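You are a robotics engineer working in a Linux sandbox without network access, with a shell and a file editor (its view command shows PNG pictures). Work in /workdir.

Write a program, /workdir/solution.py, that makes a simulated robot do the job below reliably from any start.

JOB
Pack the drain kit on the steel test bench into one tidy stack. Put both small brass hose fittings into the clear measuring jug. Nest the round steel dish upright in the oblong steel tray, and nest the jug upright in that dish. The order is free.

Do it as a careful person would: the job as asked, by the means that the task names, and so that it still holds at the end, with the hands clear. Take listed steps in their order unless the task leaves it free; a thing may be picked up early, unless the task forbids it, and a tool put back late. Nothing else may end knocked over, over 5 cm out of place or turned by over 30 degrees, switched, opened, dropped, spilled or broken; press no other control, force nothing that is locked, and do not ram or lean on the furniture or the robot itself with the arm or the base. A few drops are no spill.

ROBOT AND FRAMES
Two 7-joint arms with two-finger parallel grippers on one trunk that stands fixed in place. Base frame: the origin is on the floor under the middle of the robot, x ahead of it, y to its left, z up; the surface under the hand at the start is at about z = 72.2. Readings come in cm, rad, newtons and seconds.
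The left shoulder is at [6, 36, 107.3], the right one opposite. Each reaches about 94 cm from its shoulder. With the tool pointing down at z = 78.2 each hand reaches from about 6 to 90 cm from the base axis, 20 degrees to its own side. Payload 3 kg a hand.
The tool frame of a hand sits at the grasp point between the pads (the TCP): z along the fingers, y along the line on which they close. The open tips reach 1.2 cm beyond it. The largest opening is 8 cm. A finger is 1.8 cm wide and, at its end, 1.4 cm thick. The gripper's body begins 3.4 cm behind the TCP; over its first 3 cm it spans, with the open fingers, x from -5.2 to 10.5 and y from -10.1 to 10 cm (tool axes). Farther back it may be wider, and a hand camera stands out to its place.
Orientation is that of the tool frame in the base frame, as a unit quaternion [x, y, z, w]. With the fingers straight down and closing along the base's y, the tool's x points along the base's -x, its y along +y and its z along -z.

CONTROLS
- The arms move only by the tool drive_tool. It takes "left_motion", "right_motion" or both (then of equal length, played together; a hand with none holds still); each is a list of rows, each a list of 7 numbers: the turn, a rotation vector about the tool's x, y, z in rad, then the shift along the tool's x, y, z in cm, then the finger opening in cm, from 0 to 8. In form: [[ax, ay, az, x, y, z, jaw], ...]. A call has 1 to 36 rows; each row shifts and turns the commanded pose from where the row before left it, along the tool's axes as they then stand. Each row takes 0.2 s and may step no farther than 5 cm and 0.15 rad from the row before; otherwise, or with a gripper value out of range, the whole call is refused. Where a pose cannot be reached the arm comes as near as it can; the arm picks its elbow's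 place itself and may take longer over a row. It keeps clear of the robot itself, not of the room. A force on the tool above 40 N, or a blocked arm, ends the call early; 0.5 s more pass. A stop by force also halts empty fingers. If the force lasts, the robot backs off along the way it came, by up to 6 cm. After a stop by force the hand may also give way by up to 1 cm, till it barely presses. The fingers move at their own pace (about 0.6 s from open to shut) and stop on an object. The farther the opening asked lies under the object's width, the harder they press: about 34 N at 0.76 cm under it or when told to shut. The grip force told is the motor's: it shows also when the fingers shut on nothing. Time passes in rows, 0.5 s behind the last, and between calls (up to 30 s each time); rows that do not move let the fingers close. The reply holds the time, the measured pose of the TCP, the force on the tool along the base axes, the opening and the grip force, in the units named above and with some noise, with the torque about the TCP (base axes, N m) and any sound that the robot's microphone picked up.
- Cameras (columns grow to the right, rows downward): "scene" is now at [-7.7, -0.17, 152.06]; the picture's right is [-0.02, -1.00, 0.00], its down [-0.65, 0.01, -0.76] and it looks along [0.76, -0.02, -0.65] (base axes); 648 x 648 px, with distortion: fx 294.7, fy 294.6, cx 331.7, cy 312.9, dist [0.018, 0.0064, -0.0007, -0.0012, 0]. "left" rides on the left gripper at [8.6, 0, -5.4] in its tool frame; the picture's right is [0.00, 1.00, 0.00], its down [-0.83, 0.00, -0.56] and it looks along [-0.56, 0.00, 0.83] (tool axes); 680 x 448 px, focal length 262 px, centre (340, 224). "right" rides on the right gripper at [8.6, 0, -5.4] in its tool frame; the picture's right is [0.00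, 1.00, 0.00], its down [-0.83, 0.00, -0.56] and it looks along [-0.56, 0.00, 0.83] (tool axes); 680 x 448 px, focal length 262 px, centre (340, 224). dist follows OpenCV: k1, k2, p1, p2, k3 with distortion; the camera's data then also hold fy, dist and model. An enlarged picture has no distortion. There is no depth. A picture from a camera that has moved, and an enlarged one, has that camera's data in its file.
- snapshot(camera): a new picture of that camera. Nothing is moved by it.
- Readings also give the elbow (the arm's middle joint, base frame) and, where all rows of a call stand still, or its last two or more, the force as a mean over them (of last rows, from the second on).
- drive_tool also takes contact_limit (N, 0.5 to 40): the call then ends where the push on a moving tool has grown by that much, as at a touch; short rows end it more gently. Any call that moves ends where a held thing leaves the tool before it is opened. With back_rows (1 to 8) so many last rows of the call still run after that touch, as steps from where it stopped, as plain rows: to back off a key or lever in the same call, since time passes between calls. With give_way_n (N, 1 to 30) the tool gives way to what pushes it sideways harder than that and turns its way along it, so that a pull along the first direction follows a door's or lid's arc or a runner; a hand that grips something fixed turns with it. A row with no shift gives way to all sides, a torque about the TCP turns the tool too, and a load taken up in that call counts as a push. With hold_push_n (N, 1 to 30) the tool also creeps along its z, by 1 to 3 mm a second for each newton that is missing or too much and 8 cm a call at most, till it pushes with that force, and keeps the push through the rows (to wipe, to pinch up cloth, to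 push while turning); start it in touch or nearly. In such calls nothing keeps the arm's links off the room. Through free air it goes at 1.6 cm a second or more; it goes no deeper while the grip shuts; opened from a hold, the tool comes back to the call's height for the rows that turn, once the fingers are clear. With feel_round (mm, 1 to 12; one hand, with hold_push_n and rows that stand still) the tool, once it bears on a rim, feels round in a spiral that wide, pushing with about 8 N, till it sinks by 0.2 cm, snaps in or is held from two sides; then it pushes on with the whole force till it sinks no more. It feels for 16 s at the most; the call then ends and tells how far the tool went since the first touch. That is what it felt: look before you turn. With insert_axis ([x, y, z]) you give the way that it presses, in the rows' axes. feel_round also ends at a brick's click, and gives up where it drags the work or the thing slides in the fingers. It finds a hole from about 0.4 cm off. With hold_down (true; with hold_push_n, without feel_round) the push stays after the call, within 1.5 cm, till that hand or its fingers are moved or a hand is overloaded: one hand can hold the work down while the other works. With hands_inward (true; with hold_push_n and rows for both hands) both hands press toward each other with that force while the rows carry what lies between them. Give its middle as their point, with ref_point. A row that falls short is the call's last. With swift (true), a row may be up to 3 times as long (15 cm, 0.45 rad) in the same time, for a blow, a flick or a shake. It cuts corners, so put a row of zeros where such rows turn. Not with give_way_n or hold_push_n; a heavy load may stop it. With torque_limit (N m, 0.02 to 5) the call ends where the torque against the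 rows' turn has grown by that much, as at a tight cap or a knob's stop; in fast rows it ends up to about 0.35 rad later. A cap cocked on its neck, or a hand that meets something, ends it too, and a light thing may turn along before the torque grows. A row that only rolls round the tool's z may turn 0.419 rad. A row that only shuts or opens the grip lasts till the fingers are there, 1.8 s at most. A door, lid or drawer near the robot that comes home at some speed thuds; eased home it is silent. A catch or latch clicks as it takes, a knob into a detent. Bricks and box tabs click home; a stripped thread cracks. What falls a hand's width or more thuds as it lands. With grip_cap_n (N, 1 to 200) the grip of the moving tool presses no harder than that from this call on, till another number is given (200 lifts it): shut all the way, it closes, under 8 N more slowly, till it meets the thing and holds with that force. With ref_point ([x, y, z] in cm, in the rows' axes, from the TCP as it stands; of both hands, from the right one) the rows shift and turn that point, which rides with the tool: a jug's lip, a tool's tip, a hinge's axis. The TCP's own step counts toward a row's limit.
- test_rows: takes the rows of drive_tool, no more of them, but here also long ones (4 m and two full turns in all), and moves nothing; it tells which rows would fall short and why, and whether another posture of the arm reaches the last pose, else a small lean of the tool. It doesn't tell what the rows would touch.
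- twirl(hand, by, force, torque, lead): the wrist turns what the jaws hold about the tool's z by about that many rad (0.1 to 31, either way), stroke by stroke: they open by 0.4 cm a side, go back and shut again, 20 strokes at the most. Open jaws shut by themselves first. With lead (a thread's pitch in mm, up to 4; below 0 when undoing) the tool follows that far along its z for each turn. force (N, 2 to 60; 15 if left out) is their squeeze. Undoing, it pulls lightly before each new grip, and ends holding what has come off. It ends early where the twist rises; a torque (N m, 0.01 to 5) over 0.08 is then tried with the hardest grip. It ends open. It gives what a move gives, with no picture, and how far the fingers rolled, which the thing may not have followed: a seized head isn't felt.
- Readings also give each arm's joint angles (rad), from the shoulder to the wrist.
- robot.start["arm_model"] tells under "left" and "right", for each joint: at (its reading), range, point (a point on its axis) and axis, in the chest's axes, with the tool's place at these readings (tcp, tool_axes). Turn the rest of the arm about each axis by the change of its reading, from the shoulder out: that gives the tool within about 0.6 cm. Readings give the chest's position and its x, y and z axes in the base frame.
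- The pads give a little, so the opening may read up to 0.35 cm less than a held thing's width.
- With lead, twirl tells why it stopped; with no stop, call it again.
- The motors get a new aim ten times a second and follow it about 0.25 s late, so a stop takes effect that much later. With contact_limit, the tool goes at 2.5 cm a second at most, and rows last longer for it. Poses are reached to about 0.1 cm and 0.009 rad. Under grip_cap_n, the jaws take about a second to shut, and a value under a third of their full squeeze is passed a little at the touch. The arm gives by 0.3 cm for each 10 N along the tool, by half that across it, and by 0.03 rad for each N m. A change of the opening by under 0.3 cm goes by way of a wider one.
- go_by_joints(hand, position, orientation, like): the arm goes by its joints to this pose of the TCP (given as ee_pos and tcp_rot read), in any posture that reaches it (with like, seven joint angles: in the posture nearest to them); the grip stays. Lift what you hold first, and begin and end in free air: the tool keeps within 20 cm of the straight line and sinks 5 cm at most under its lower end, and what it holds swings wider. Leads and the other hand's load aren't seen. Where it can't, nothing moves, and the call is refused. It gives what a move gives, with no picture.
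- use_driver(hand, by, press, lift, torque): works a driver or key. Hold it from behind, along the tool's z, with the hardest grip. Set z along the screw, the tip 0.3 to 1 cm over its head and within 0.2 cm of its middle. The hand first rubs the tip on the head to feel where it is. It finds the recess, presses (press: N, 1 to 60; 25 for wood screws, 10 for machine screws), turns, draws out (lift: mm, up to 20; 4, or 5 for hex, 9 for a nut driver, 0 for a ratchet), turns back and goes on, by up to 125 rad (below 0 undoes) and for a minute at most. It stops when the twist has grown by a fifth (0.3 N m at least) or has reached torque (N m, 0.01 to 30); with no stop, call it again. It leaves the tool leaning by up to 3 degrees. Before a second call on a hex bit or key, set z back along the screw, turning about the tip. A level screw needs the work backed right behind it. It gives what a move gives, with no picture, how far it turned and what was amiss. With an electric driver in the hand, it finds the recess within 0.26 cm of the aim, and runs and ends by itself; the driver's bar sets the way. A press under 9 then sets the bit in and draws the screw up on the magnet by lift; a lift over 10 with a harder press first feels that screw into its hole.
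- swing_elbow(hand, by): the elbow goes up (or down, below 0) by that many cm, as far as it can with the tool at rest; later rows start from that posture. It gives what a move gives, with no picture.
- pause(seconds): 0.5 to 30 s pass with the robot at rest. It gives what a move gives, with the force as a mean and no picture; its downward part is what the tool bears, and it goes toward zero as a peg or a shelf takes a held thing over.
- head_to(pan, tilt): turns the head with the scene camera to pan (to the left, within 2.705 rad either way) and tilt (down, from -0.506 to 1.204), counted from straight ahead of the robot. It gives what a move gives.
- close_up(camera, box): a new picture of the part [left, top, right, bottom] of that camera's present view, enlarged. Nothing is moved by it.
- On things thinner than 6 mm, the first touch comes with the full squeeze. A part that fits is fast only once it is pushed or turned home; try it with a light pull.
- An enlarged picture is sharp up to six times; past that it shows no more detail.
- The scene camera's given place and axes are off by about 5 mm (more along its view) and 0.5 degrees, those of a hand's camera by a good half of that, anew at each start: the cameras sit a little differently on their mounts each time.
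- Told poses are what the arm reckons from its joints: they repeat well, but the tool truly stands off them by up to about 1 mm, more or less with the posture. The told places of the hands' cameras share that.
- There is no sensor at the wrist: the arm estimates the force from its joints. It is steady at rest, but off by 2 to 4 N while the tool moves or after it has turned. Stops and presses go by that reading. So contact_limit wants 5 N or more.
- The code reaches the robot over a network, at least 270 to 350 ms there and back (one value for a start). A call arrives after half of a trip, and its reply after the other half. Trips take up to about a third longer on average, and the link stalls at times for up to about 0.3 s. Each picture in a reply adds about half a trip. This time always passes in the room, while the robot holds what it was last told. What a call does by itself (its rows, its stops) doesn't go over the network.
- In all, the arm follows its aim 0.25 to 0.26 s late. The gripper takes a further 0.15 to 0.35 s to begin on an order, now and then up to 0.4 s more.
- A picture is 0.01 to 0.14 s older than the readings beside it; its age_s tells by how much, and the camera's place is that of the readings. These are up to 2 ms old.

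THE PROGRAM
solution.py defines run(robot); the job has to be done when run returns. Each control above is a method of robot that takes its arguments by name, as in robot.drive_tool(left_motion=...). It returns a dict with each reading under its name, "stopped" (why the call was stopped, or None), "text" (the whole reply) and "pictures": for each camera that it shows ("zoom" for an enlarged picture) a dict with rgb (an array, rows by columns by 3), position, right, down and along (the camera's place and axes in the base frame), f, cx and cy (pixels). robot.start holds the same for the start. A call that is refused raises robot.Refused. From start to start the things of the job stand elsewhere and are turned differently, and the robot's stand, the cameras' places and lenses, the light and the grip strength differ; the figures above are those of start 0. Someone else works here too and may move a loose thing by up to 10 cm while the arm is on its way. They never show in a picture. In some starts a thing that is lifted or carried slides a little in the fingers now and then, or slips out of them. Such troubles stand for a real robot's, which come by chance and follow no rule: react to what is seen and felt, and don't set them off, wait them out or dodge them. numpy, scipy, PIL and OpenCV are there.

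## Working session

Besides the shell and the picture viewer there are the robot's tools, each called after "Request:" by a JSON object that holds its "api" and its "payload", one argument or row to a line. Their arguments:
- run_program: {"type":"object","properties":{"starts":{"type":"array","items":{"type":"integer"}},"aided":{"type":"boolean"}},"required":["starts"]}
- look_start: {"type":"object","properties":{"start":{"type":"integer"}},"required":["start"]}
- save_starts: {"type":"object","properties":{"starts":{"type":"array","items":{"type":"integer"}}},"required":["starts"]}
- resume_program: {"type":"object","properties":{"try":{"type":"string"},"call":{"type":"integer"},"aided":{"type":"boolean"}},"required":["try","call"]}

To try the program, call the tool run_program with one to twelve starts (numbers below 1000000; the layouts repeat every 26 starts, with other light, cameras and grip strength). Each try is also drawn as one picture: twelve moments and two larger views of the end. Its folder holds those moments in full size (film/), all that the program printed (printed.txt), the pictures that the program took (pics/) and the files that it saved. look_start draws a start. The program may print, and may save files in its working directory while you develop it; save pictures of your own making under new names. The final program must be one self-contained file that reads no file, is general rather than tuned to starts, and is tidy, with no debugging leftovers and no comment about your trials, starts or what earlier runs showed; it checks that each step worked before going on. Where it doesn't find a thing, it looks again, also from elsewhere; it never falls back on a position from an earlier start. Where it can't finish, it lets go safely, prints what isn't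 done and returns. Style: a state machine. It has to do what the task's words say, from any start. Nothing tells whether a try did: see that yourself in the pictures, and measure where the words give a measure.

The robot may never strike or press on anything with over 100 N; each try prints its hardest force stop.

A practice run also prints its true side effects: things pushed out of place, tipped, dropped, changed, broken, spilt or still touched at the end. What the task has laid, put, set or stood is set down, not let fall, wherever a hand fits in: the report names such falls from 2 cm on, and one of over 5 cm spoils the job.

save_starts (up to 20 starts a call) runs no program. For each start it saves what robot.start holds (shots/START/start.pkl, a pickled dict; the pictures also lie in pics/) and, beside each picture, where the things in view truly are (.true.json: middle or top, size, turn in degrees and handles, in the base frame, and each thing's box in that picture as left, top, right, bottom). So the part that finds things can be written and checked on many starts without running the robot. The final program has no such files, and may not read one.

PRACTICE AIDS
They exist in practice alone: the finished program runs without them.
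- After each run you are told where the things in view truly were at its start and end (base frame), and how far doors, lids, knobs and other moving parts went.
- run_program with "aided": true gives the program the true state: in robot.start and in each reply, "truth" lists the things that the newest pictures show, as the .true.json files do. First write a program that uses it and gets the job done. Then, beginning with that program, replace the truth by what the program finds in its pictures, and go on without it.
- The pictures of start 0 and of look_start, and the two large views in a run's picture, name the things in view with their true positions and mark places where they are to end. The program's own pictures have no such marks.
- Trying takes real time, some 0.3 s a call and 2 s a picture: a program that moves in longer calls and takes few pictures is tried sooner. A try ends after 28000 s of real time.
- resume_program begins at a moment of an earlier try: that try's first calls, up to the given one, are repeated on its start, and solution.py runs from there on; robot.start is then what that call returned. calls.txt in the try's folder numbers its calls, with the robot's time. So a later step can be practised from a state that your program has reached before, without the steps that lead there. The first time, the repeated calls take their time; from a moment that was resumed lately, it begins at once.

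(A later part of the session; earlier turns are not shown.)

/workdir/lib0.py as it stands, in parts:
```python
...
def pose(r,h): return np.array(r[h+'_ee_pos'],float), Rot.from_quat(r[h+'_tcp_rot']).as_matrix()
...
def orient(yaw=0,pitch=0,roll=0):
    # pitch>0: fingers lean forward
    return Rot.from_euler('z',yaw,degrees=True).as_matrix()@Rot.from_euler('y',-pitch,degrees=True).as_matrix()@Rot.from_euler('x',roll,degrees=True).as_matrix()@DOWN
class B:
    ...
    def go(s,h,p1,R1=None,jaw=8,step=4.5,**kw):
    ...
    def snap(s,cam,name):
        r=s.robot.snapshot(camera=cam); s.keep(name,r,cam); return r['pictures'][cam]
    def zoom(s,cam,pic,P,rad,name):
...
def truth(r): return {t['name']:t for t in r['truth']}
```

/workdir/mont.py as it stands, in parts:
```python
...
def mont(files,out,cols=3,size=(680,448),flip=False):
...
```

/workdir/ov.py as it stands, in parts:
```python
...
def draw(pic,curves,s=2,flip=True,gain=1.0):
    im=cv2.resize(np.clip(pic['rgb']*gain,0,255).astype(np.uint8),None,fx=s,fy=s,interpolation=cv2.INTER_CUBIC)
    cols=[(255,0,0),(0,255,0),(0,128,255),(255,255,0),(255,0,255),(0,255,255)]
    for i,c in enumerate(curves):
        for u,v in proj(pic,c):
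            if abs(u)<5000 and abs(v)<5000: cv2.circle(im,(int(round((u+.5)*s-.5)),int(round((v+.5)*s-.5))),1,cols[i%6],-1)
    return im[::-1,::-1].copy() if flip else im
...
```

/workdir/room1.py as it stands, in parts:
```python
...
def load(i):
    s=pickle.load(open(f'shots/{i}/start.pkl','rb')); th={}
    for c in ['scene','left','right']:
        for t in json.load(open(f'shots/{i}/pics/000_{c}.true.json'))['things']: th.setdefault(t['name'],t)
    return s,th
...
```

View /workdir/v/a.png

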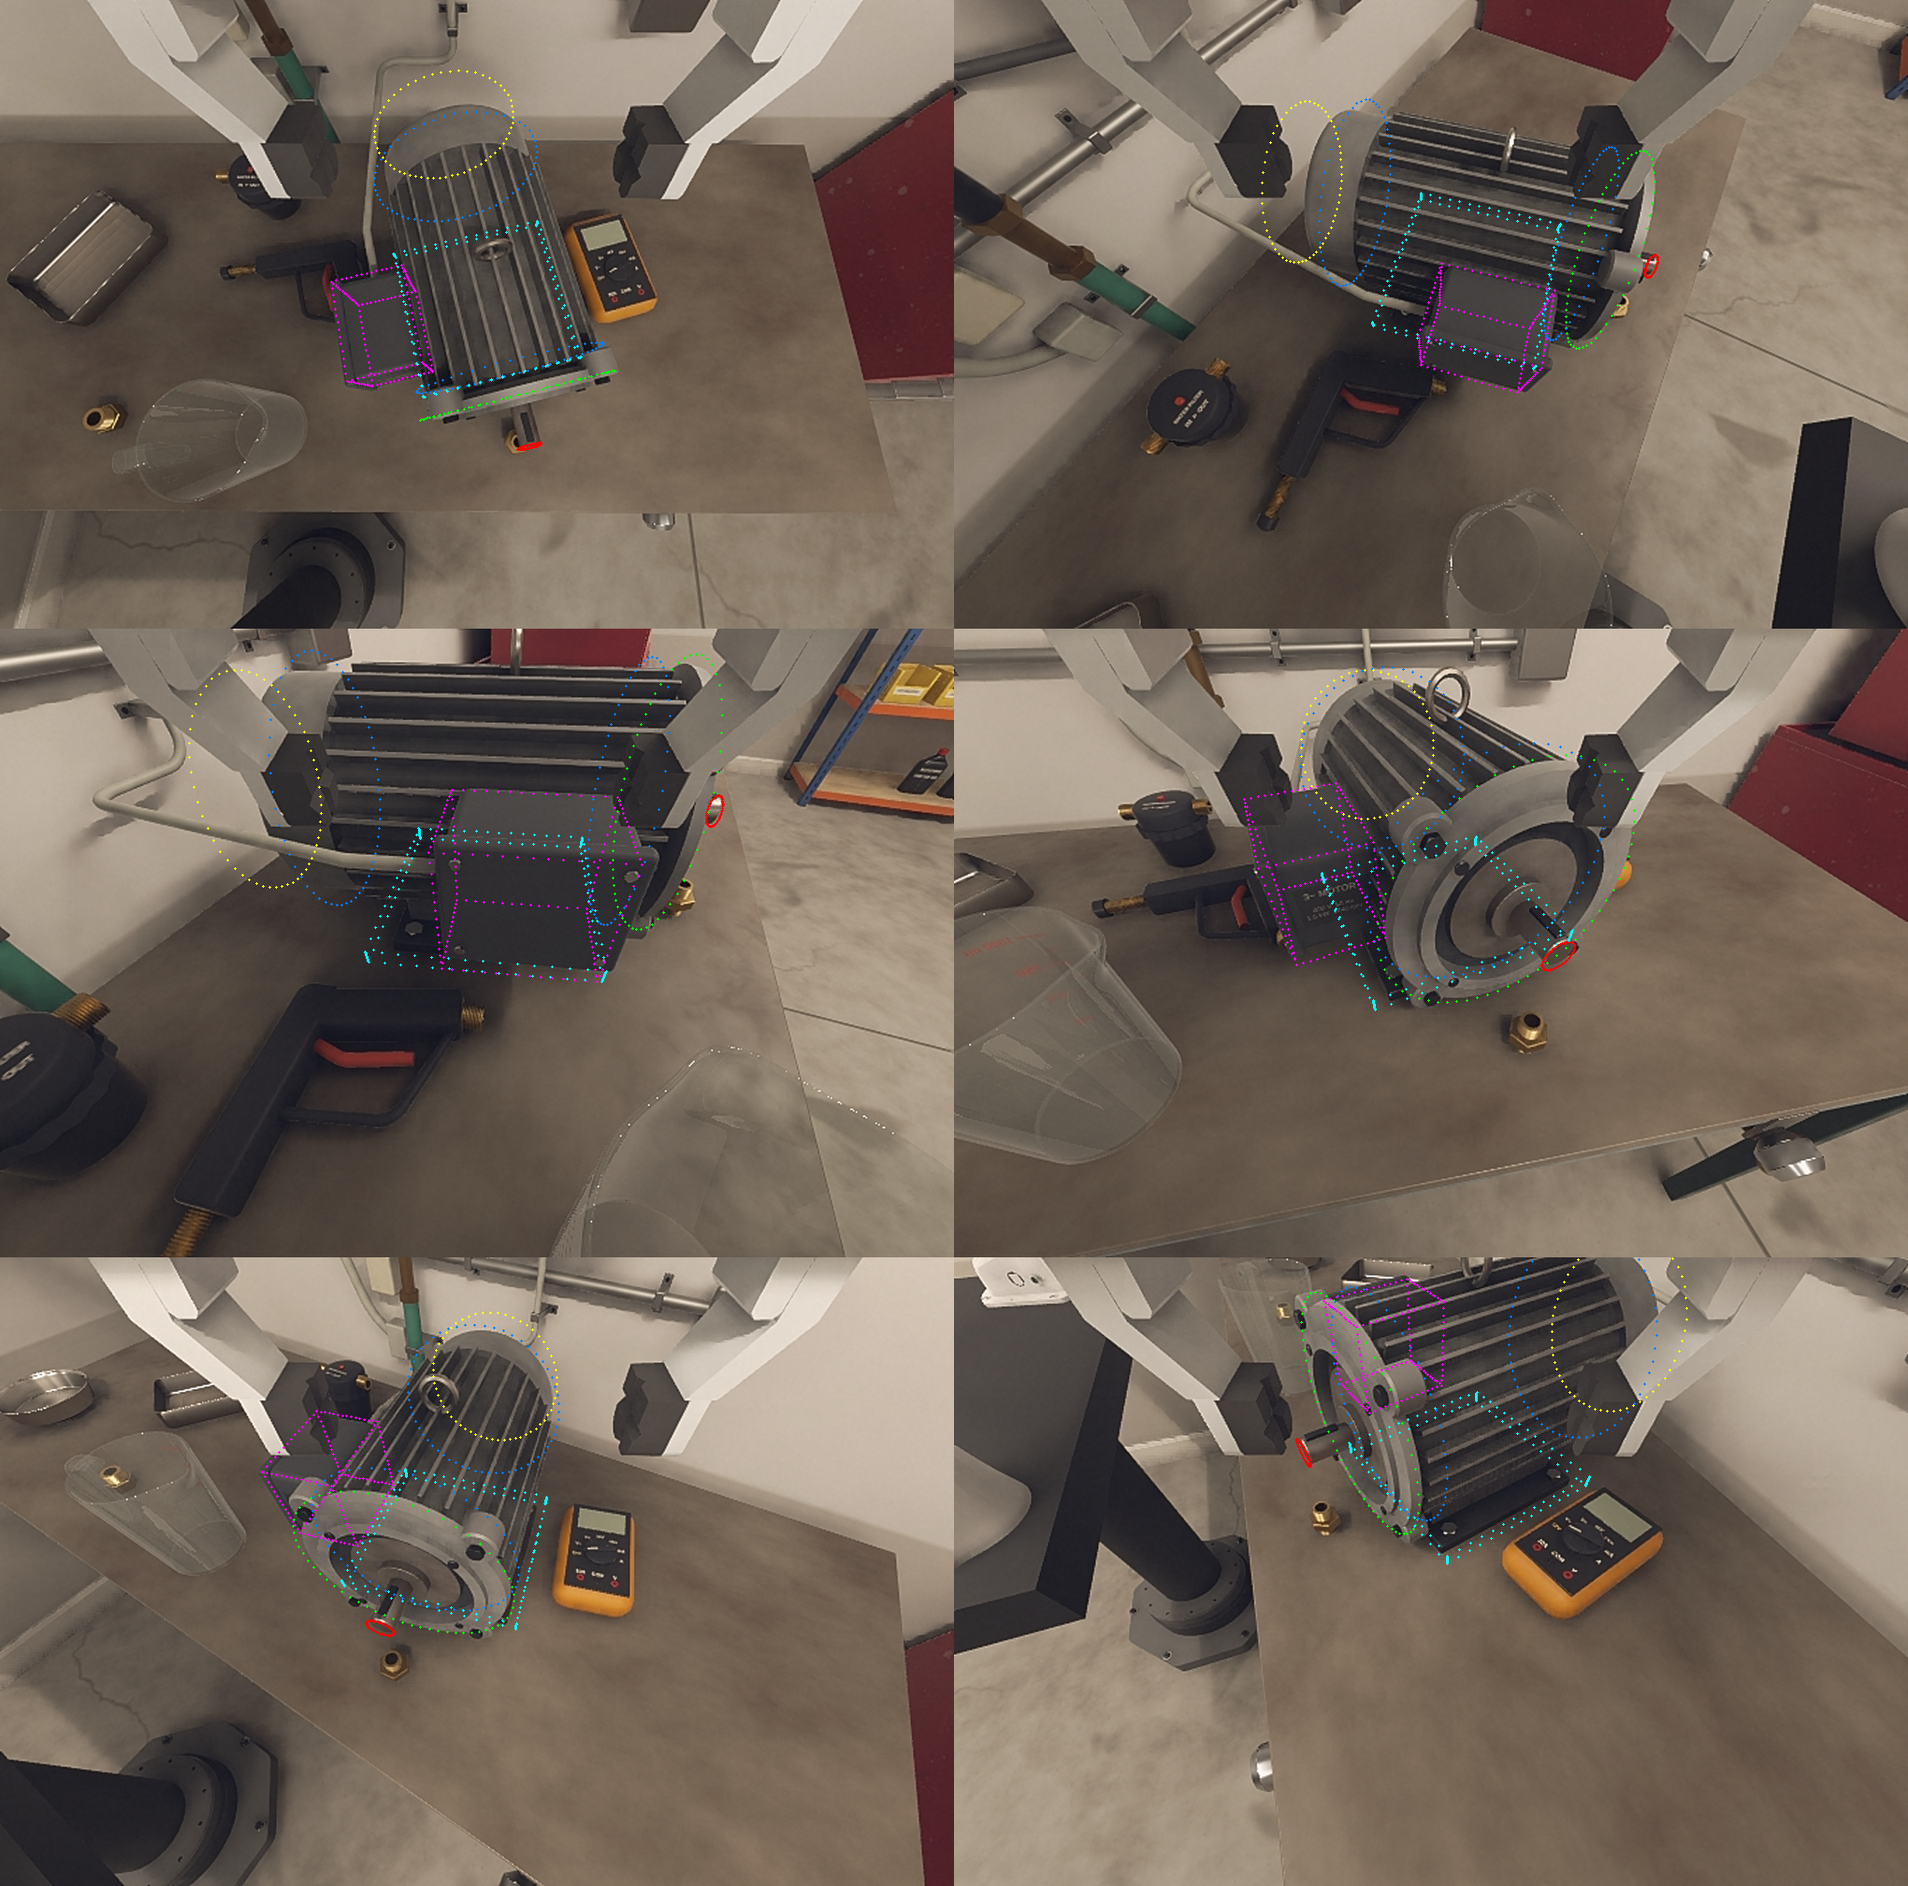

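```bash
cd /workdir; D=runs/008_start8; grep -n "above\|40 N\|stopped" $D/printed.txt | cut -c1-260 | head -20; python3 -c "
from ov import *; from mont import mont
from lib0 import orient
D='$D/'
ims=[]
for n,yaw in [('h1',0),('h2',-90),('h3',-180)]:
    d=pickle.load(open(D+n+'.pkl','rb')); p=np.array([60,14,105]); R=orient(yaw,0)
    g=np.array([[x,0,z] if n!='h2' else [0,x,z] for x in range(-12,13,2) for z in range(-30,3,2)])
    ax=np.array([[0,0,z] for z in np.arange(-30,2,.25)]+[[x,0,0] if n!='h2' else [0,x,0] for x in np.arange(-12,12,.25)])
    im=draw(d['pic'],[ax@R.T+p,g@R.T+p],3); ims.append(im[:1000,620:1420])
mont(ims,'v/a.png',3,(680,850))"
```

```text
12:go left [80.  28.  72.5] err [-0.07  0.02  0.93] 0.006 stopped in row 10 (left hand): the force on the tool passed its limit at 40 N (the readings are from after the stop); the commanded pose is now the measured one F [0.0, 0.4, 0.9] gap 3.02 0.0 pics [] t 
13:go left [80.  28.  72.5] err [-0.06  0.01  0.94] 0.006 stopped in row 3 (left hand): the force on the tool changed by as much as was asked; the commanded pose now lies on the row's line, as far along as the tool got F [0.2, 0.4, -0.7] gap 3.02 0.1 pics [] t
14:go left [80.  28.  72.5] err [-0.05  0.01  0.93] 0.004 stopped in row 4 (left hand): the force on the tool changed by as much as was asked; the commanded pose now lies on the row's line, as far along as the tool got F [-0.7, -0.1, 0.3] gap 3.02 0.1 pics [] 
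19:go left [80.  28.  72.5] err [0.01 0.02 1.22] 0.005 stopped in row 18 (left hand): the force on the tool changed by as much as was asked; the commanded pose now lies on the row's line, as far along as the tool got F [0.2, -0.3, 2.1] gap 3.02 0.1 pics [] t 5
20:go left [80.  28.  72.5] err [0.01 0.   1.22] 0.005 stopped in row 4 (left hand): the force on the tool changed by as much as was asked; the commanded pose now lies on the row's line, as far along as the tool got F [-0.6, 0.5, -0.8] gap 3.02 0.1 pics [] t 5
21:go left [80.  28.  72.5] err [ 0.   -0.06  1.23] 0.004 stopped in row 4 (left hand): the force on the tool changed by as much as was asked; the commanded pose now lies on the row's line, as far along as the tool got F [-1.0, -0.6, 1.8] gap 3.02 0.1 pics [] 
26:go left [80.  28.  72.5] err [ 0.01 -0.1   2.85] 0.013 stopped in row 19 (left hand): the force on the tool changed by as much as was asked; the commanded pose now lies on the row's line, as far along as the tool got F [-1.8, 1.0, 3.4] gap 3.02 0.1 pics [] 
38:go left [80.  28.  72.5] err [-0.04  0.06  2.25] 0.005 stopped in row 14 (left hand): the force on the tool changed by as much as was asked; the commanded pose now lies on the row's line, as far along as the tool got F [-0.8, 0.2, 0.3] gap 3.01 0.0 pics [] 
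39:go left [80.  28.  72.5] err [-0.05  0.01  2.25] 0.004 stopped in row 3 (left hand): the force on the tool changed by as much as was asked; the commanded pose now lies on the row's line, as far along as the tool got F [-0.9, 0.6, 1.6] gap 3.01 0.1 pics [] t
40:go left [80.  28.  72.5] err [-0.08 -0.04  2.26] 0.004 stopped in row 3 (left hand): the force on the tool changed by as much as was asked; the commanded pose now lies on the row's line, as far along as the tool got F [-0.4, 1.2, 1.2] gap 3.01 0.1 pics [] t
45:go left [80.  28.  72.5] err [0.01 0.13 2.22] 0.004 stopped in row 15 (left hand): the force on the tool changed by as much as was asked; the commanded pose now lies on the row's line, as far along as the tool got F [1.0, -0.9, 1.9] gap 3.02 0.2 pics [] t 1
46:go left [80.  28.  72.5] err [-0.01  0.13  2.22] 0.004 stopped in row 3 (left hand): the force on the tool changed by as much as was asked; the commanded pose now lies on the row's line, as far along as the tool got F [-0.5, 0.6, 0.0] gap 3.01 0.0 pics [] t
47:go left [80.  28.  72.5] err [-0.05  0.05  2.26] 0.004 stopped in row 3 (left hand): the force on the tool changed by as much as was asked; the commanded pose now lies on the row's line, as far along as the tool got F [-0.6, 0.1, 0.5] gap 3.02 0.1 pics [] t
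53:go left [80.  28.  72.5] err [-0.02  0.06  1.21] 0.003 stopped in row 15 (left hand): the force on the tool changed by as much as was asked; the commanded pose now lies on the row's line, as far along as the tool got F [-0.2, -1.0, 1.6] gap 3.02 0.0 pics []
54:go left [80.  28.  72.5] err [-0.03  0.05  1.21] 0.004 stopped in row 3 (left hand): the force on the tool changed by as much as was asked; the commanded pose now lies on the row's line, as far along as the tool got F [0.0, 0.7, -0.3] gap 3.02 0.1 pics [] t
55:go left [80.  28.  72.5] err [-0.03  0.04  1.21] 0.002 stopped in row 3 (left hand): the force on the tool changed by as much as was asked; the commanded pose now lies on the row's line, as far along as the tool got F [0.1, 1.2, -0.1] gap 3.02 0.0 pics [] t
```

View /workdir/v/a.png

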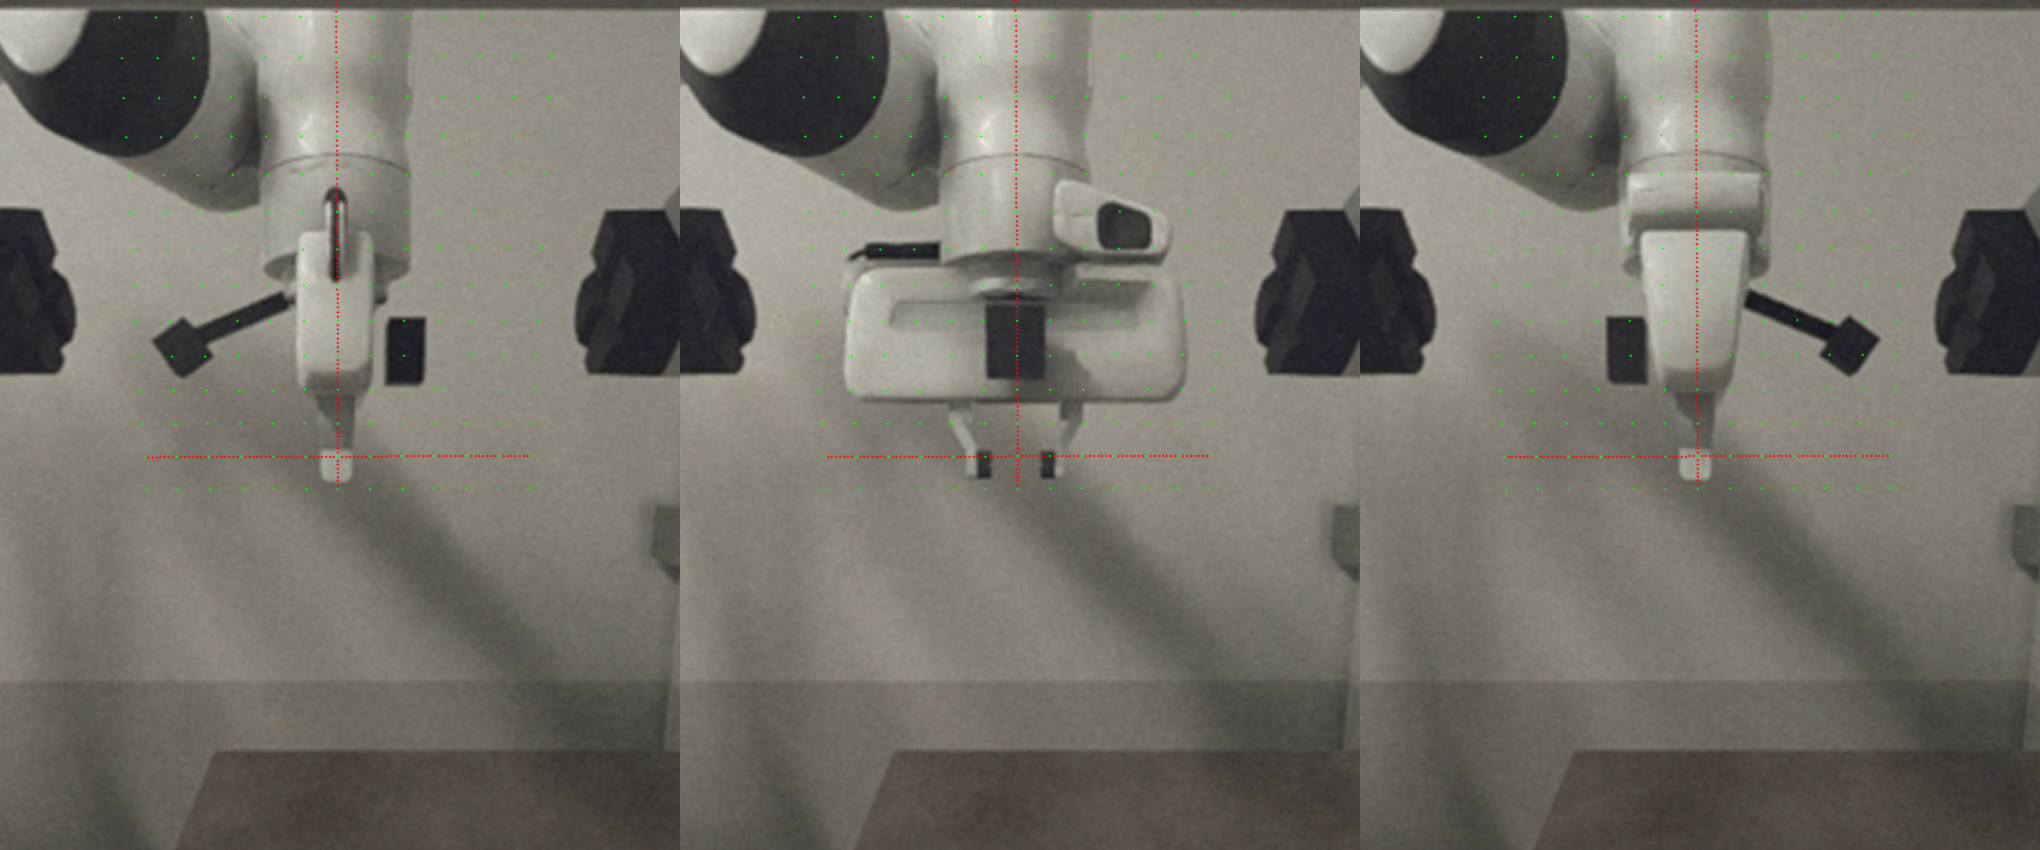

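```bash
cd /workdir; cat > exp3.py <<'E'
def show(b,names):
    r=b.robot.snapshot(camera='right'); T=truth(r)
    for n in names:
        if n in T: print('   ',n,{k:v for k,v in T[n].items() if k in('centre','yaw','tilt','foot_top_z','top')})
    return T
def Rz(d): return Rot.from_euler('z',d,degrees=True).as_matrix()
def run(robot):
    b=B(robot)
    T=truth(robot.start)
    D='steel parts dish'; TR='drip tray'; J='measuring jug'; U='brass hose union'
    dish=np.array(T[D]['centre']); tray=np.array(T[TR]['top']); jug=np.array(T['jug']['top']); un=np.array(T[U]['centre'])
    R=orient((T[U]['yaw']+30)%60-30)
    g=np.array([*un[:2],74.9])
    b.go('left',g+[0,0,14],R,jaw=6)
    b.go('left',g,R,jaw=6,step=1.5)
    b.go('left',g,R,jaw=0)
    b.go('left',g+[0,0,18],R,jaw=0)
    g=np.array([*jug[:2],84.2])+[1.5,0,0]
    b.go('left',g+[0,0,10],R,jaw=0)
    b.go('left',g,R,jaw=0,step=1.5)
    b.go('left',g,R,jaw=4)
    b.go('left',g+[0,0,12],R,jaw=4)
    b.go('right',[50,-20,115],orient(30,0))
    az,turn,sg=229,-82,1
    u=Rz(az)@[1,0,0]
    R=orient(az+90*sg,0,13*sg)
    g=np.array([*dish[:2],75.3])+6.9*u
    b.go('left',g-R[:,2]*20,R,jaw=3)
    b.go('left',g,R,jaw=3,step=1.5)
    b.go('left',g,R,jaw=0)
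    b.go('left',g+[0,0,8],R,jaw=0,step=1.5)
    R=orient(az+90*sg,0,20*sg)
    b.go('left',g+[0,0,8],R,jaw=0)
    T=show(b,[D])
    p,R=pose(b.r,'left')
    off=p-np.array(T[D]['centre'])
    for dt in [-39,-26,-19,-13,-6,0,6,13,26,45,0]:
        R2=Rz(turn+dt)@R
        g2=np.array([*tray[:2],78.6])+Rz(turn+dt)@off
        b.go('left',g2,R2,jaw=0,step=2.5)
        T=show(b,[])
        tray=np.array(T[TR]['top'])
        p,_=pose(b.r,'left')
        g2=p+[*(tray-T[D]['centre'])[:2],78.6-T[D]['centre'][2]]
        b.go('left',g2-[0,0,1],R2,jaw=0)
        b.go('left',g2-[0,0,2.4],R2,jaw=0,step=0.2)
        T=show(b,[D,TR])
        if dt!=0 or k0: pass
        if dt==45: k0[0]=1
        if not(dt==0 and k0[0]): b.go('left',g2,R2,jaw=0,step=1)
    p,R=pose(b.r,'left')
    b.go('left',p,R,jaw=2.0)
    T=show(b,[D,TR])
    b.go('left',p-R[:,2]*2,R,jaw=2.0,step=0.5)
    b.go('left',p+[0,0,16],R,jaw=2.0)
    T=show(b,[D,TR])
    az=196; u=Rz(az)@[1,0,0]
    R=orient(az+90,0,0)
    g=np.array([*jug[:2],84.8])+5.7*u
    b.go('left',g+[0,0,12],R,jaw=3); b.snap('left','j0')
    b.go('left',g,R,jaw=3,step=1.5)
    b.go('left',g,R,jaw=0)
    show(b,[U,J,'jug']); b.snap('left','j1')
    b.go('left',g+[0,0,7],R,jaw=0,step=1.0)
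    T=show(b,[U,J,D,'jug']); b.snap('left','j2')
    b.r=robot.pause(seconds=5); T=show(b,[J,'jug'])
    p,R=pose(b.r,'left')
    off=p-T['jug']['top']
    R=Rz(-49)@R
    g2=np.array([*T[D]['centre'][:2],79.8])+Rz(-49)@off
    b.go('left',g2,R,jaw=0,step=2.5)
    T=show(b,[U,J,D,'jug']); b.snap('left','j3')
    for dz in [2.5,3,3.4,3.8]:
        b.go('left',g2-[0,0,dz],R,jaw=0,step=0.3)
        T=show(b,[J,D,'jug'])
    p,R=pose(b.r,'left')
    b.go('left',p,R,jaw=2.5)
    T=show(b,[U,J,D,'jug'])
    b.go('left',p+[0,0,10],R,jaw=2.5)
    b.snap('left','j4')
    b.go('left',[45,45,110],orient(),jaw=8)
    T=show(b,[U,J,D,'jug','drip tray'])
    robot.pause(seconds=30)
    T=show(b,[U,J,D,'jug','drip tray'])
    b.zoom('scene',robot.start['pictures']['scene'],tray+[0,0,8],16,'end')
k0=[0]
E
cat lib0.py exp3.py > solution.py
```

```text
(no output)
```

Request:
{"api": "run_program", "payload": {
  "starts": [23],
  "aided": true
}}

```text
start 23: the program ran to its end; ended at 217 s after 119 calls; force stops 0; side effects: none; picture: runs/009_start23/film.png
truly, at the start (base frame, cm): brass hose nipple middle [45.2, -49.4, 73.9], turned -143.0 degrees; jug top [46.4, -15.3, 72.6], turned 106.0 degrees; brass hose union middle [47.9, 7.1, 73.7], turned 108.0 degrees; steel parts dish middle [54.3, 38.2, 74.3], turned 49.0 degrees; drip tray top [71.4, 14.7, 72.6], turned -123.0 degrees; measuring jug middle [46.0, -13.9, 79.4], turned 106.0 degrees; parts dish top [54.3, 38.2, 73.6], turned 49.0 degrees; black spray gun middle [65.3, -17.3, 73.8], turned -80.0 degrees; motor shaft middle [47.8, -49.4, 83.5], turned to 0.0 degrees (shut 0.0, open 360.0); drive isolator middle [88.6, -1.1, 120.9], turned to 0.0 degrees (shut 0.0, open 90.0);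 black filter housing middle [82.0, -11.9, 76.6], turned -90.0 degrees; steel drip tray middle [71.4, 14.7, 73.9], turned -123.0 degrees
truly, at the end (base frame, cm): brass hose nipple middle [45.2, -49.4, 73.9], turned -143.0 degrees; jug top [46.5, -15.2, 72.6], turned 108.0 degrees; brass hose union middle [48.0, -15.3, 74.1], turned 108.0 degrees; steel parts dish middle [57.2, 36.5, 74.3], turned 39.0 degrees; drip tray top [71.4, 14.7, 72.6], turned -123.0 degrees; measuring jug middle [46.1, -13.8, 79.4], turned 108.0 degrees; parts dish top [57.2, 36.5, 73.6], turned 39.0 degrees; motor shaft middle [47.8, -49.4, 83.5], turned to 0.0 degrees (shut 0.0, open 360.0); drive isolator middle [88.6, -1.1, 120.9], turned to 0.0 degrees (shut 0.0, open 90.0); black spray gun middle [65.3, -17.3, 73.8], turned -80.0 degrees
truly, parts that move: motor shaft turns from 0 (shut) to 360 (open) degrees: 0 at the start, 0 to 0 on the way, 0 at the end; drive isolator turns from 0 (shut) to 90 (open) degrees: 0 at the start, 0 to 0 on the way, 0 at the end
9 None F [0.8, -1.7, 3.7] gap 0.0 16.4 pics [] t 173.6
    measuring jug {'centre': [46.1, -13.8, 79.4], 'yaw': 108.0, 'tilt': 0, 'foot_top_z': [72.2, 86.7]}
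    steel parts dish {'centre': [57.2, 36.5, 74.3], 'yaw': 39.0, 'tilt': 0, 'foot_top_z': [72.2, 76.4]}
    jug {'top': [46.5, -15.2, 72.6], 'yaw': 108.0}
go left [72.3 24.7 97.6] err [ 0.06 -0.   -0.05] 0.009 None F [0.6, -0.1, 2.6] gap 0.0 16.5 pics [] t 175.4
    measuring jug {'centre': [46.1, -13.8, 79.4], 'yaw': 108.0, 'tilt': 0, 'foot_top_z': [72.2, 86.7]}
    steel parts dish {'centre': [57.2, 36.5, 74.3], 'yaw': 39.0, 'tilt': 0, 'foot_top_z': [72.2, 76.4]}
    jug {'top': [46.5, -15.2, 72.6], 'yaw': 108.0}
go left [72.4 24.7 97.5] err [-0.01 -0.01 -0.01] 0.002 None F [-0.5, -0.7, 2.9] gap 2.51 0.1 pics [] t 177.3
    brass hose union {'centre': [48.0, -15.3, 74.1], 'yaw': 108.0, 'tilt': 0, 'foot_top_z': [72.6, 75.6]}
    measuring jug {'centre': [46.1, -13.8, 79.4], 'yaw': 108.0, 'tilt': 0, 'foot_top_z': [72.2, 86.7]}
    steel parts dish {'centre': [57.2, 36.5, 74.3], 'yaw': 39.0, 'tilt': 0, 'foot_top_z': [72.2, 76.4]}
    jug {'top': [46.5, -15.2, 72.6], 'yaw': 108.0}
go left [ 72.4  24.7 107.5] err [-0.06  0.04  0.08] 0.003 None F [1.3, -0.6, 3.8] gap 2.51 0.0 pics [] t 179.3
go left [ 45.  45. 110.] err [ 0.06  0.01 -0.1 ] 0.002 None F [2.0, -1.8, -1.1] gap 8.0 0.2 pics [] t 184.2
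    brass hose union {'centre': [48.0, -15.3, 74.1], 'yaw': 108.0, 'tilt': 0, 'foot_top_z': [72.6, 75.6]}
    measuring jug {'centre': [46.1, -13.8, 79.4], 'yaw': 108.0, 'tilt': 0, 'foot_top_z': [72.2, 86.7]}
    steel parts dish {'centre': [57.2, 36.5, 74.3], 'yaw': 39.0, 'tilt': 0, 'foot_top_z': [72.2, 76.4]}
    jug {'top': [46.5, -15.2, 72.6], 'yaw': 108.0}
    drip tray {'top': [71.4, 14.7, 72.6], 'yaw': -123.0}
    brass hose union {'centre': [48.0, -15.3, 74.1], 'yaw': 108.0, 'tilt': 0, 'foot_top_z': [72.6, 75.6]}
    measuring jug {'centre': [46.1, -13.8, 79.4], 'yaw': 108.0, 'tilt': 0, 'foot_top_z': [72.2, 86.7]}
    steel parts dish {'centre': [57.2, 36.5, 74.3], 'yaw': 39.0, 'tilt': 0, 'foot_top_z': [72.2, 76.4]}
    jug {'top': [46.5, -15.2, 72.6], 'yaw': 108.0}
    drip tray {'top': [71.4, 14.7, 72.6], 'yaw': -123.0}
zoom end [250, 287, 325, 363] {'position': array([ -7.61,  -0.38, 152.27]), 'right': array([-0.0435, -0.9991,  0.    ]), 'down': array([-0.6364,  0.0277, -0.7709]), 'along': array([ 0.7702, -0.0335, -0.637 ]), 'f': 2125.9, 'cx': 699.4, 'cy': 220.8, 'age_s': 0.124, 'rgb': (648, 648, 3)}
```

```bash
cd /workdir; cut -c1-200 $(ls -d runs/* | tail -1)/printed.txt | sed "s/steel parts //; s/pics \[\]//; s/'//g"
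```

```text
go left [47.9  7.1 88.9] err [-0.05 -0.03  0.03] 0.002 None F [1.7, 0.9, 1.5] gap 6.0 0.1  t 2.6
go left [47.9  7.1 74.9] err [0.09 0.08 0.03] 0.002 None F [-0.4, -0.7, 0.7] gap 6.0 0.1  t 5.4
go left [47.9  7.1 74.9] err [-0.09  0.    0.02] 0.004 None F [0.5, 0.5, 0.7] gap 3.33 20.9  t 7.1
go left [47.9  7.1 92.9] err [-0.06  0.05 -0.04] 0.004 None F [0.8, -0.9, -1.0] gap 3.33 21.3  t 8.9
go left [ 47.9 -15.3  94.2] err [-0.03 -0.13  0.12] 0.006 None F [0.0, 1.0, 1.1] gap 3.33 20.6  t 10.8
go left [ 47.9 -15.3  84.2] err [ 0.09  0.11 -0.02] 0.006 None F [0.5, -0.3, 0.1] gap 3.33 20.5  t 13.0
go left [ 47.9 -15.3  84.2] err [ 0.    0.02 -0.03] 0.006 None F [1.5, -0.9, 0.7] gap 4.05 0.1  t 14.5
go left [ 47.9 -15.3  96.2] err [-0.09 -0.02 -0.02] 0.007 None F [0.9, -0.3, 1.0] gap 4.05 0.1  t 15.9
go right [ 50. -20. 115.] err [ 5.72 -2.58 -2.96] 0.337 None F [-2.0, 1.1, 2.3] gap 8.0 0.1  t 17.2
go left [46.8 29.6 94.8] err [-0.25  0.01 -0.09] 0.006 None F [-0.2, -0.8, 2.7] gap 3.04 0.1  t 20.0
go left [49.8 33.  75.3] err [0.05 0.06 0.1 ] 0.004 None F [-0.9, -2.2, 1.5] gap 3.04 0.0  t 23.7
go left [49.8 33.  75.3] err [ 0.04 -0.    0.15] 0.014 None F [0.5, -1.6, 3.7] gap 0.62 21.3  t 25.2
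go left [49.8 33.  83.3] err [-0.08  0.16 -0.23] 0.014 None F [-0.8, -0.8, -2.7] gap 0.46 21.0  t 27.2
go left [49.8 33.  83.3] err [ 0.08 -0.02  0.02] 0.005 None F [1.0, 1.3, -3.2] gap 0.46 21.0  t 28.4
    dish {centre: [54.3, 38.2, 82.3], yaw: 49.0, tilt: 0, foot_top_z: [80.1, 84.4]}
go left [69.2 21.2 79.6] err [-12.81   7.69   2.42] 1.383 stopped in row 8 (left hand): the held thing left the tool; the commanded pose is now the measured one F [1.4, -0.6, 3.6] gap 0.0 15.2 
go left [70.6  7.1 85.3] err [ 0.01 -0.01  0.08] 0.008 None F [0.0, 0.1, 4.0] gap 0.0 15.1  t 34.8
go left [70.6  7.1 83.9] err [-0.04 -0.1   0.05] 0.006 None F [1.0, -1.9, 4.9] gap 0.0 15.2  t 37.2
    dish {centre: [57.2, 36.5, 74.3], yaw: 39.0, tilt: 0, foot_top_z: [72.2, 76.4]}
    drip tray {top: [71.4, 14.7, 72.6], yaw: -123.0}
go left [70.6  7.1 86.3] err [0.   0.06 0.05] 0.01 None F [1.4, -1.7, 5.0] gap 0.0 14.7  t 39.2
go left [67.8 20.5 79.6] err [ 0.03 -0.04 -0.09] 0.011 None F [0.8, -1.5, 3.5] gap 0.0 14.8  t 41.4
go left [82.  -1.3 82.8] err [ 0.12  0.08 -0.12] 0.007 None F [0.9, -0.3, 3.5] gap 0.0 14.8  t 44.5
go left [82.  -1.3 81.4] err [ 0.1  -0.01  0.1 ] 0.004 None F [0.6, -0.9, 5.2] gap 0.0 15.0  t 46.7
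    dish {centre: [57.2, 36.5, 74.3], yaw: 39.0, tilt: 0, foot_top_z: [72.2, 76.4]}
    drip tray {top: [71.4, 14.7, 72.6], yaw: -123.0}
go left [82.  -1.3 83.8] err [ 0.03 -0.01 -0.02] 0.006 None F [0.0, -1.6, 2.3] gap 0.0 15.0  t 48.7
go left [67.1 20.1 79.6] err [-0.06 -0.05 -0.01] 0.008 None F [-1.0, -0.2, 6.7] gap 0.0 15.5  t 52.4
go left [81.3 -1.8 82.9] err [0.14 0.26 0.02] 0.005 None F [0.1, -1.0, 3.8] gap 0.0 14.6  t 55.0
go left [81.3 -1.8 81.5] err [ 0.01 -0.12  0.05] 0.004 None F [-0.4, -1.3, 4.8] gap 0.0 14.4  t 57.4
    dish {centre: [57.2, 36.5, 74.3], yaw: 39.0, tilt: 0, foot_top_z: [72.2, 76.4]}
    drip tray {top: [71.4, 14.7, 72.6], yaw: -123.0}
go left [81.3 -1.8 83.9] err [-0.05 -0.03  0.  ] 0.003 None F [0.1, -0.7, 3.6] gap 0.0 14.9  t 59.5
go left [66.6 19.6 79.6] err [0.   0.06 0.11] 0.007 None F [1.6, -0.7, 3.2] gap 0.0 15.4  t 62.7
go left [80.8 -2.2 83. ] err [ 0.1   0.04 -0.15] 0.01 None F [-2.3, 0.4, 3.7] gap 0.0 15.3  t 65.2
go left [80.8 -2.2 81.6] err [0.08 0.02 0.  ] 0.009 None F [-1.9, -0.1, 3.9] gap 0.0 14.9  t 67.4
    dish {centre: [57.2, 36.5, 74.3], yaw: 39.0, tilt: 0, foot_top_z: [72.2, 76.4]}
    drip tray {top: [71.4, 14.7, 72.6], yaw: -123.0}
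go left [80.8 -2.2 84. ] err [-0.03  0.12  0.01] 0.004 None F [1.4, -1.6, 3.5] gap 0.0 15.1  t 70.1
go left [66.  19.  79.6] err [0.04 0.04 0.01] 0.008 None F [0.2, -3.5, 3.5] gap 0.0 14.9  t 73.2
go left [80.3 -2.8 82.9] err [-0.09 -0.16 -0.18] 0.007 None F [-2.6, -1.0, 2.2] gap 0.0 14.9  t 75.8
go left [80.3 -2.8 81.5] err [0.08 0.12 0.1 ] 0.003 None F [1.9, 1.1, 2.6] gap 0.0 14.5  t 78.1
    dish {centre: [57.2, 36.5, 74.3], yaw: 39.0, tilt: 0, foot_top_z: [72.2, 76.4]}
    drip tray {top: [71.4, 14.7, 72.6], yaw: -123.0}
go left [80.3 -2.8 83.9] err [-0.02 -0.01 -0.04] 0.007 None F [-1.3, -1.2, 2.2] gap 0.0 15.1  t 80.0
go left [65.6 18.4 79.6] err [ 0.03 -0.01 -0.12] 0.008 None F [0.2, -2.1, 3.2] gap 0.0 14.8  t 83.1
go left [79.8 -3.4 82.8] err [ 0.04  0.13 -0.05] 0.007 None F [-0.6, 0.4, 3.8] gap 0.0 14.6  t 85.6
go left [79.8 -3.4 81.4] err [ 0.09 -0.12  0.03] 0.005 None F [-0.7, -0.2, 4.4] gap 0.0 14.9  t 87.8
    dish {centre: [57.2, 36.5, 74.3], yaw: 39.0, tilt: 0, foot_top_z: [72.2, 76.4]}
    drip tray {top: [71.4, 14.7, 72.6], yaw: -123.0}
go left [79.8 -3.4 83.8] err [-0.07  0.02 -0.07] 0.009 None F [0.1, -0.6, 2.1] gap 0.0 15.5  t 89.8
go left [65.2 17.8 79.6] err [-0.04 -0.07  0.05] 0.01 None F [0.3, -2.4, 3.8] gap 0.0 15.4  t 92.8
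go left [79.4 -4.1 83. ] err [ 0.18  0.25 -0.25] 0.007 None F [-0.3, -1.7, 2.8] gap 0.0 15.0  t 96.0
go left [79.4 -4.1 81.6] err [ 0.01 -0.15  0.07] 0.003 None F [-0.1, -2.9, 2.5] gap 0.0 15.1  t 98.8
    dish {centre: [57.2, 36.5, 74.3], yaw: 39.0, tilt: 0, foot_top_z: [72.2, 76.4]}
    drip tray {top: [71.4, 14.7, 72.6], yaw: -123.0}
go left [79.4 -4.1 84. ] err [-0.05  0.06 -0.04] 0.003 None F [-0.7, 0.6, 3.0] gap 0.0 14.6  t 100.7
go left [64.9 17.  79.6] err [-0.05 -0.13  0.  ] 0.004 None F [0.3, -1.2, 3.5] gap 0.0 14.9  t 103.8
go left [79.1 -4.9 82.9] err [ 0.05  0.06 -0.13] 0.002 None F [0.1, -1.7, 4.6] gap 0.0 15.1  t 106.5
go left [79.1 -4.9 81.5] err [0.02 0.06 0.06] 0.002 None F [-0.6, -2.1, 4.9] gap 0.0 14.9  t 108.8
    dish {centre: [57.2, 36.5, 74.3], yaw: 39.0, tilt: 0, foot_top_z: [72.2, 76.4]}
    drip tray {top: [71.4, 14.7, 72.6], yaw: -123.0}
go left [79.1 -4.9 83.9] err [ 0.02 -0.04 -0.07] 0.008 None F [0.6, -0.4, 2.5] gap 0.0 15.3  t 110.7
go left [64.6 15.5 79.6] err [ 0.04 -0.03 -0.03] 0.012 None F [0.7, -2.8, 1.8] gap 0.0 14.7  t 113.7
go left [78.8 -6.4 82.9] err [ 0.08  0.06 -0.16] 0.019 None F [0.2, -1.3, 2.2] gap 0.0 14.9  t 116.3
go left [78.8 -6.4 81.5] err [ 0.01 -0.05  0.05] 0.01 None F [-0.3, -0.7, 2.1] gap 0.0 15.4  t 118.5
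    dish {centre: [57.2, 36.5, 74.3], yaw: 39.0, tilt: 0, foot_top_z: [72.2, 76.4]}
    drip tray {top: [71.4, 14.7, 72.6], yaw: -123.0}
go left [78.8 -6.4 83.9] err [-0.06  0.04 -0.04] 0.007 None F [1.0, -0.4, 0.9] gap 0.0 15.2  t 120.5
go left [64.7 13.2 79.6] err [-0.08 -0.04 -0.1 ] 0.009 None F [1.1, -1.0, 2.1] gap 0.0 15.4  t 123.3
go left [78.8 -8.6 82.8] err [-0.31  0.46 -0.04] 0.005 None F [-0.6, -1.0, 2.9] gap 0.0 15.0  t 126.2
go left [78.8 -8.6 81.4] err [-0.33  0.36  0.6 ] 0.006 None F [-0.5, -0.3, 1.4] gap 0.0 15.2  t 128.0
    dish {centre: [57.2, 36.5, 74.3], yaw: 39.0, tilt: 0, foot_top_z: [72.2, 76.4]}
    drip tray {top: [71.4, 14.7, 72.6], yaw: -123.0}
go left [78.8 -8.6 83.8] err [-0.18  0.11 -0.01] 0.006 None F [-0.1, -0.9, 2.1] gap 0.0 15.3  t 130.4
go left [65.6 18.4 79.6] err [ 12.59 -25.66   3.97] 0.741 None F [-0.9, -1.8, 2.9] gap 0.0 15.1  t 131.6
go left [ 92.4 -29.1  86.9] err [-13.36  20.75  -3.1 ] 0.7 None F [-1.3, -1.0, 2.9] gap 0.0 15.5  t 133.8
go left [ 92.4 -29.1  85.5] err [-13.38  20.37  -1.55] 0.672 None F [-0.2, -0.3, 0.7] gap 0.0 15.2  t 139.3
    dish {centre: [57.2, 36.5, 74.3], yaw: 39.0, tilt: 0, foot_top_z: [72.2, 76.4]}
    drip tray {top: [71.4, 14.7, 72.6], yaw: -123.0}
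go left [79.  -8.7 83.9] err [-0.01 -0.01 -0.02] 0.002 None F [0.6, -0.1, 0.6] gap 2.0 0.1  t 141.7
    dish {centre: [57.2, 36.5, 74.3], yaw: 39.0, tilt: 0, foot_top_z: [72.2, 76.4]}
    drip tray {top: [71.4, 14.7, 72.6], yaw: -123.0}
go left [78.3 -8.8 85.8] err [-0.    0.03 -0.05] 0.002 None F [-1.1, -1.9, 2.7] gap 2.0 0.0  t 144.0
go left [79.  -8.7 99.9] err [-0.23  0.16 -1.28] 0.004 None F [-0.7, 0.3, 1.4] gap 2.0 0.0  t 145.6
    dish {centre: [57.2, 36.5, 74.3], yaw: 39.0, tilt: 0, foot_top_z: [72.2, 76.4]}
    drip tray {top: [71.4, 14.7, 72.6], yaw: -123.0}
go left [ 40.9 -16.9  96.8] err [36.14  7.9   1.84] 0.369 None F [0.0, -1.4, 3.1] gap 2.99 0.2  t 147.5
go left [ 40.9 -16.9  84.8] err [24.39  5.39  9.4 ] 0.244 None F [2.9, -0.7, 2.2] gap 2.99 0.0  t 151.7
go left [ 40.9 -16.9  84.8] err [24.39  5.38  9.39] 0.243 None F [2.2, -1.0, 2.2] gap 0.0 16.4  t 153.2
    brass hose union {centre: [48.0, -15.3, 74.1], yaw: 108.0, tilt: 0, foot_top_z: [72.6, 75.6]}
    measuring jug {centre: [46.1, -13.8, 79.4], yaw: 108.0, tilt: 0, foot_top_z: [72.2, 86.7]}
    jug {top: [46.5, -15.2, 72.6], yaw: 108.0}
go left [ 40.9 -16.9  91.8] err [24.39  5.38  2.39] 0.243 None F [2.5, -0.6, 2.3] gap 0.0 16.4  t 155.2
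    brass hose union {centre: [48.0, -15.3, 74.1], yaw: 108.0, tilt: 0, foot_top_z: [72.6, 75.6]}
    measuring jug {centre: [46.1, -13.8, 79.4], yaw: 108.0, tilt: 0, foot_top_z: [72.2, 86.7]}
    dish {centre: [57.2, 36.5, 74.3], yaw: 39.0, tilt: 0, foot_top_z: [72.2, 76.4]}
    jug {top: [46.5, -15.2, 72.6], yaw: 108.0}
    measuring jug {centre: [46.1, -13.8, 79.4], yaw: 108.0, tilt: 0, foot_top_z: [72.2, 86.7]}
    jug {top: [46.5, -15.2, 72.6], yaw: 108.0}
go left [ 72.3  24.7 101.4] err [-0.02 -0.02  0.  ] 0.007 None F [-1.3, -3.5, 1.6] gap 0.0 16.5  t 166.6
    brass hose union {centre: [48.0, -15.3, 74.1], yaw: 108.0, tilt: 0, foot_top_z: [72.6, 75.6]}
    measuring jug {centre: [46.1, -13.8, 79.4], yaw: 108.0, tilt: 0, foot_top_z: [72.2, 86.7]}
    dish {centre: [57.2, 36.5, 74.3], yaw: 39.0, tilt: 0, foot_top_z: [72.2, 76.4]}
    jug {top: [46.5, -15.2, 72.6], yaw: 108.0}
go left [72.3 24.7 98.9] err [0.04 0.04 0.  ] 0.008 None F [0.7, -1.0, 3.8] gap 0.0 16.7  t 170.2
    measuring jug {centre: [46.1, -13.8, 79.4], yaw: 108.0, tilt: 0, foot_top_z: [72.2, 86.7]}
    dish {centre: [57.2, 36.5, 74.3], yaw: 39.0, tilt: 0, foot_top_z: [72.2, 76.4]}
    jug {top: [46.5, -15.2, 72.6], yaw: 108.0}
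go left [72.3 24.7 98.4] err [ 0.04 -0.   -0.01] 0.005 None F [-0.2, -2.2, 3.7] gap 0.0 16.2  t 171.9
    measuring jug {centre: [46.1, -13.8, 79.4], yaw: 108.0, tilt: 0, foot_top_z: [72.2, 86.7]}
    dish {centre: [57.2, 36.5, 74.3], yaw: 39.0, tilt: 0, foot_top_z: [72.2, 76.4]}
    jug {top: [46.5, -15.2, 72.6], yaw: 108.0}
go left [72.3 24.7 98. ] err [-0.07  0.01 -0.01] 0.009 None F [0.8, -1.7, 3.7] gap 0.0 16.4  t 173.6
    measuring jug {centre: [46.1, -13.8, 79.4], yaw: 108.0, tilt: 0, foot_top_z: [72.2, 86.7]}
    dish {centre: [57.2, 36.5, 74.3], yaw: 39.0, tilt: 0, foot_top_z: [72.2, 76.4]}
    jug {top: [46.5, -15.2, 72.6], yaw: 108.0}
go left [72.3 24.7 97.6] err [ 0.06 -0.   -0.05] 0.009 None F [0.6, -0.1, 2.6] gap 0.0 16.5  t 175.4
    measuring jug {centre: [46.1, -13.8, 79.4], yaw: 108.0, tilt: 0, foot_top_z: [72.2, 86.7]}
    dish {centre: [57.2, 36.5, 74.3], yaw: 39.0, tilt: 0, foot_top_z: [72.2, 76.4]}
    jug {top: [46.5, -15.2, 72.6], yaw: 108.0}
go left [72.4 24.7 97.5] err [-0.01 -0.01 -0.01] 0.002 None F [-0.5, -0.7, 2.9] gap 2.51 0.1  t 177.3
    brass hose union {centre: [48.0, -15.3, 74.1], yaw: 108.0, tilt: 0, foot_top_z: [72.6, 75.6]}
    measuring jug {centre: [46.1, -13.8, 79.4], yaw: 108.0, tilt: 0, foot_top_z: [72.2, 86.7]}
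    dish {centre: [57.2, 36.5, 74.3], yaw: 39.0, tilt: 0, foot_top_z: [72.2, 76.4]}
    jug {top: [46.5, -15.2, 72.6], yaw: 108.0}
go left [ 72.4  24.7 107.5] err [-0.06  0.04  0.08] 0.003 None F [1.3, -0.6, 3.8] gap 2.51 0.0  t 179.3
go left [ 45.  45. 110.] err [ 0.06  0.01 -0.1 ] 0.002 None F [2.0, -1.8, -1.1] gap 8.0 0.2  t 184.2
    brass hose union {centre: [48.0, -15.3, 74.1], yaw: 108.0, tilt: 0, foot_top_z: [72.6, 75.6]}
    measuring jug {centre: [46.1, -13.8, 79.4], yaw: 108.0, tilt: 0, foot_top_z: [72.2, 86.7]}
    dish {centre: [57.2, 36.5, 74.3], yaw: 39.0, tilt: 0, foot_top_z: [72.2, 76.4]}
    jug {top: [46.5, -15.2, 72.6], yaw: 108.0}
    drip tray {top: [71.4, 14.7, 72.6], yaw: -123.0}
    brass hose union {centre: [48.0, -15.3, 74.1], yaw: 108.0, tilt: 0, foot_top_z: [72.6, 75.6]}
    measuring jug {centre: [46.1, -13.8, 79.4], yaw: 108.0, tilt: 0, foot_top_z: [72.2, 86.7]}
    dish {centre: [57.2, 36.5, 74.3], yaw: 39.0, tilt: 0, foot_top_z: [72.2, 76.4]}
    jug {top: [46.5, -15.2, 72.6], yaw: 108.0}
    drip tray {top: [71.4, 14.7, 72.6], yaw: -123.0}
zoom end [250, 287, 325, 363] {position: array([ -7.61,  -0.38, 152.27]), right: array([-0.0435, -0.9991,  0.    ]), down: array([-0.6364,  0.0277, -0.7709]), along: array([ 0.7702, -0.0335, -
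```

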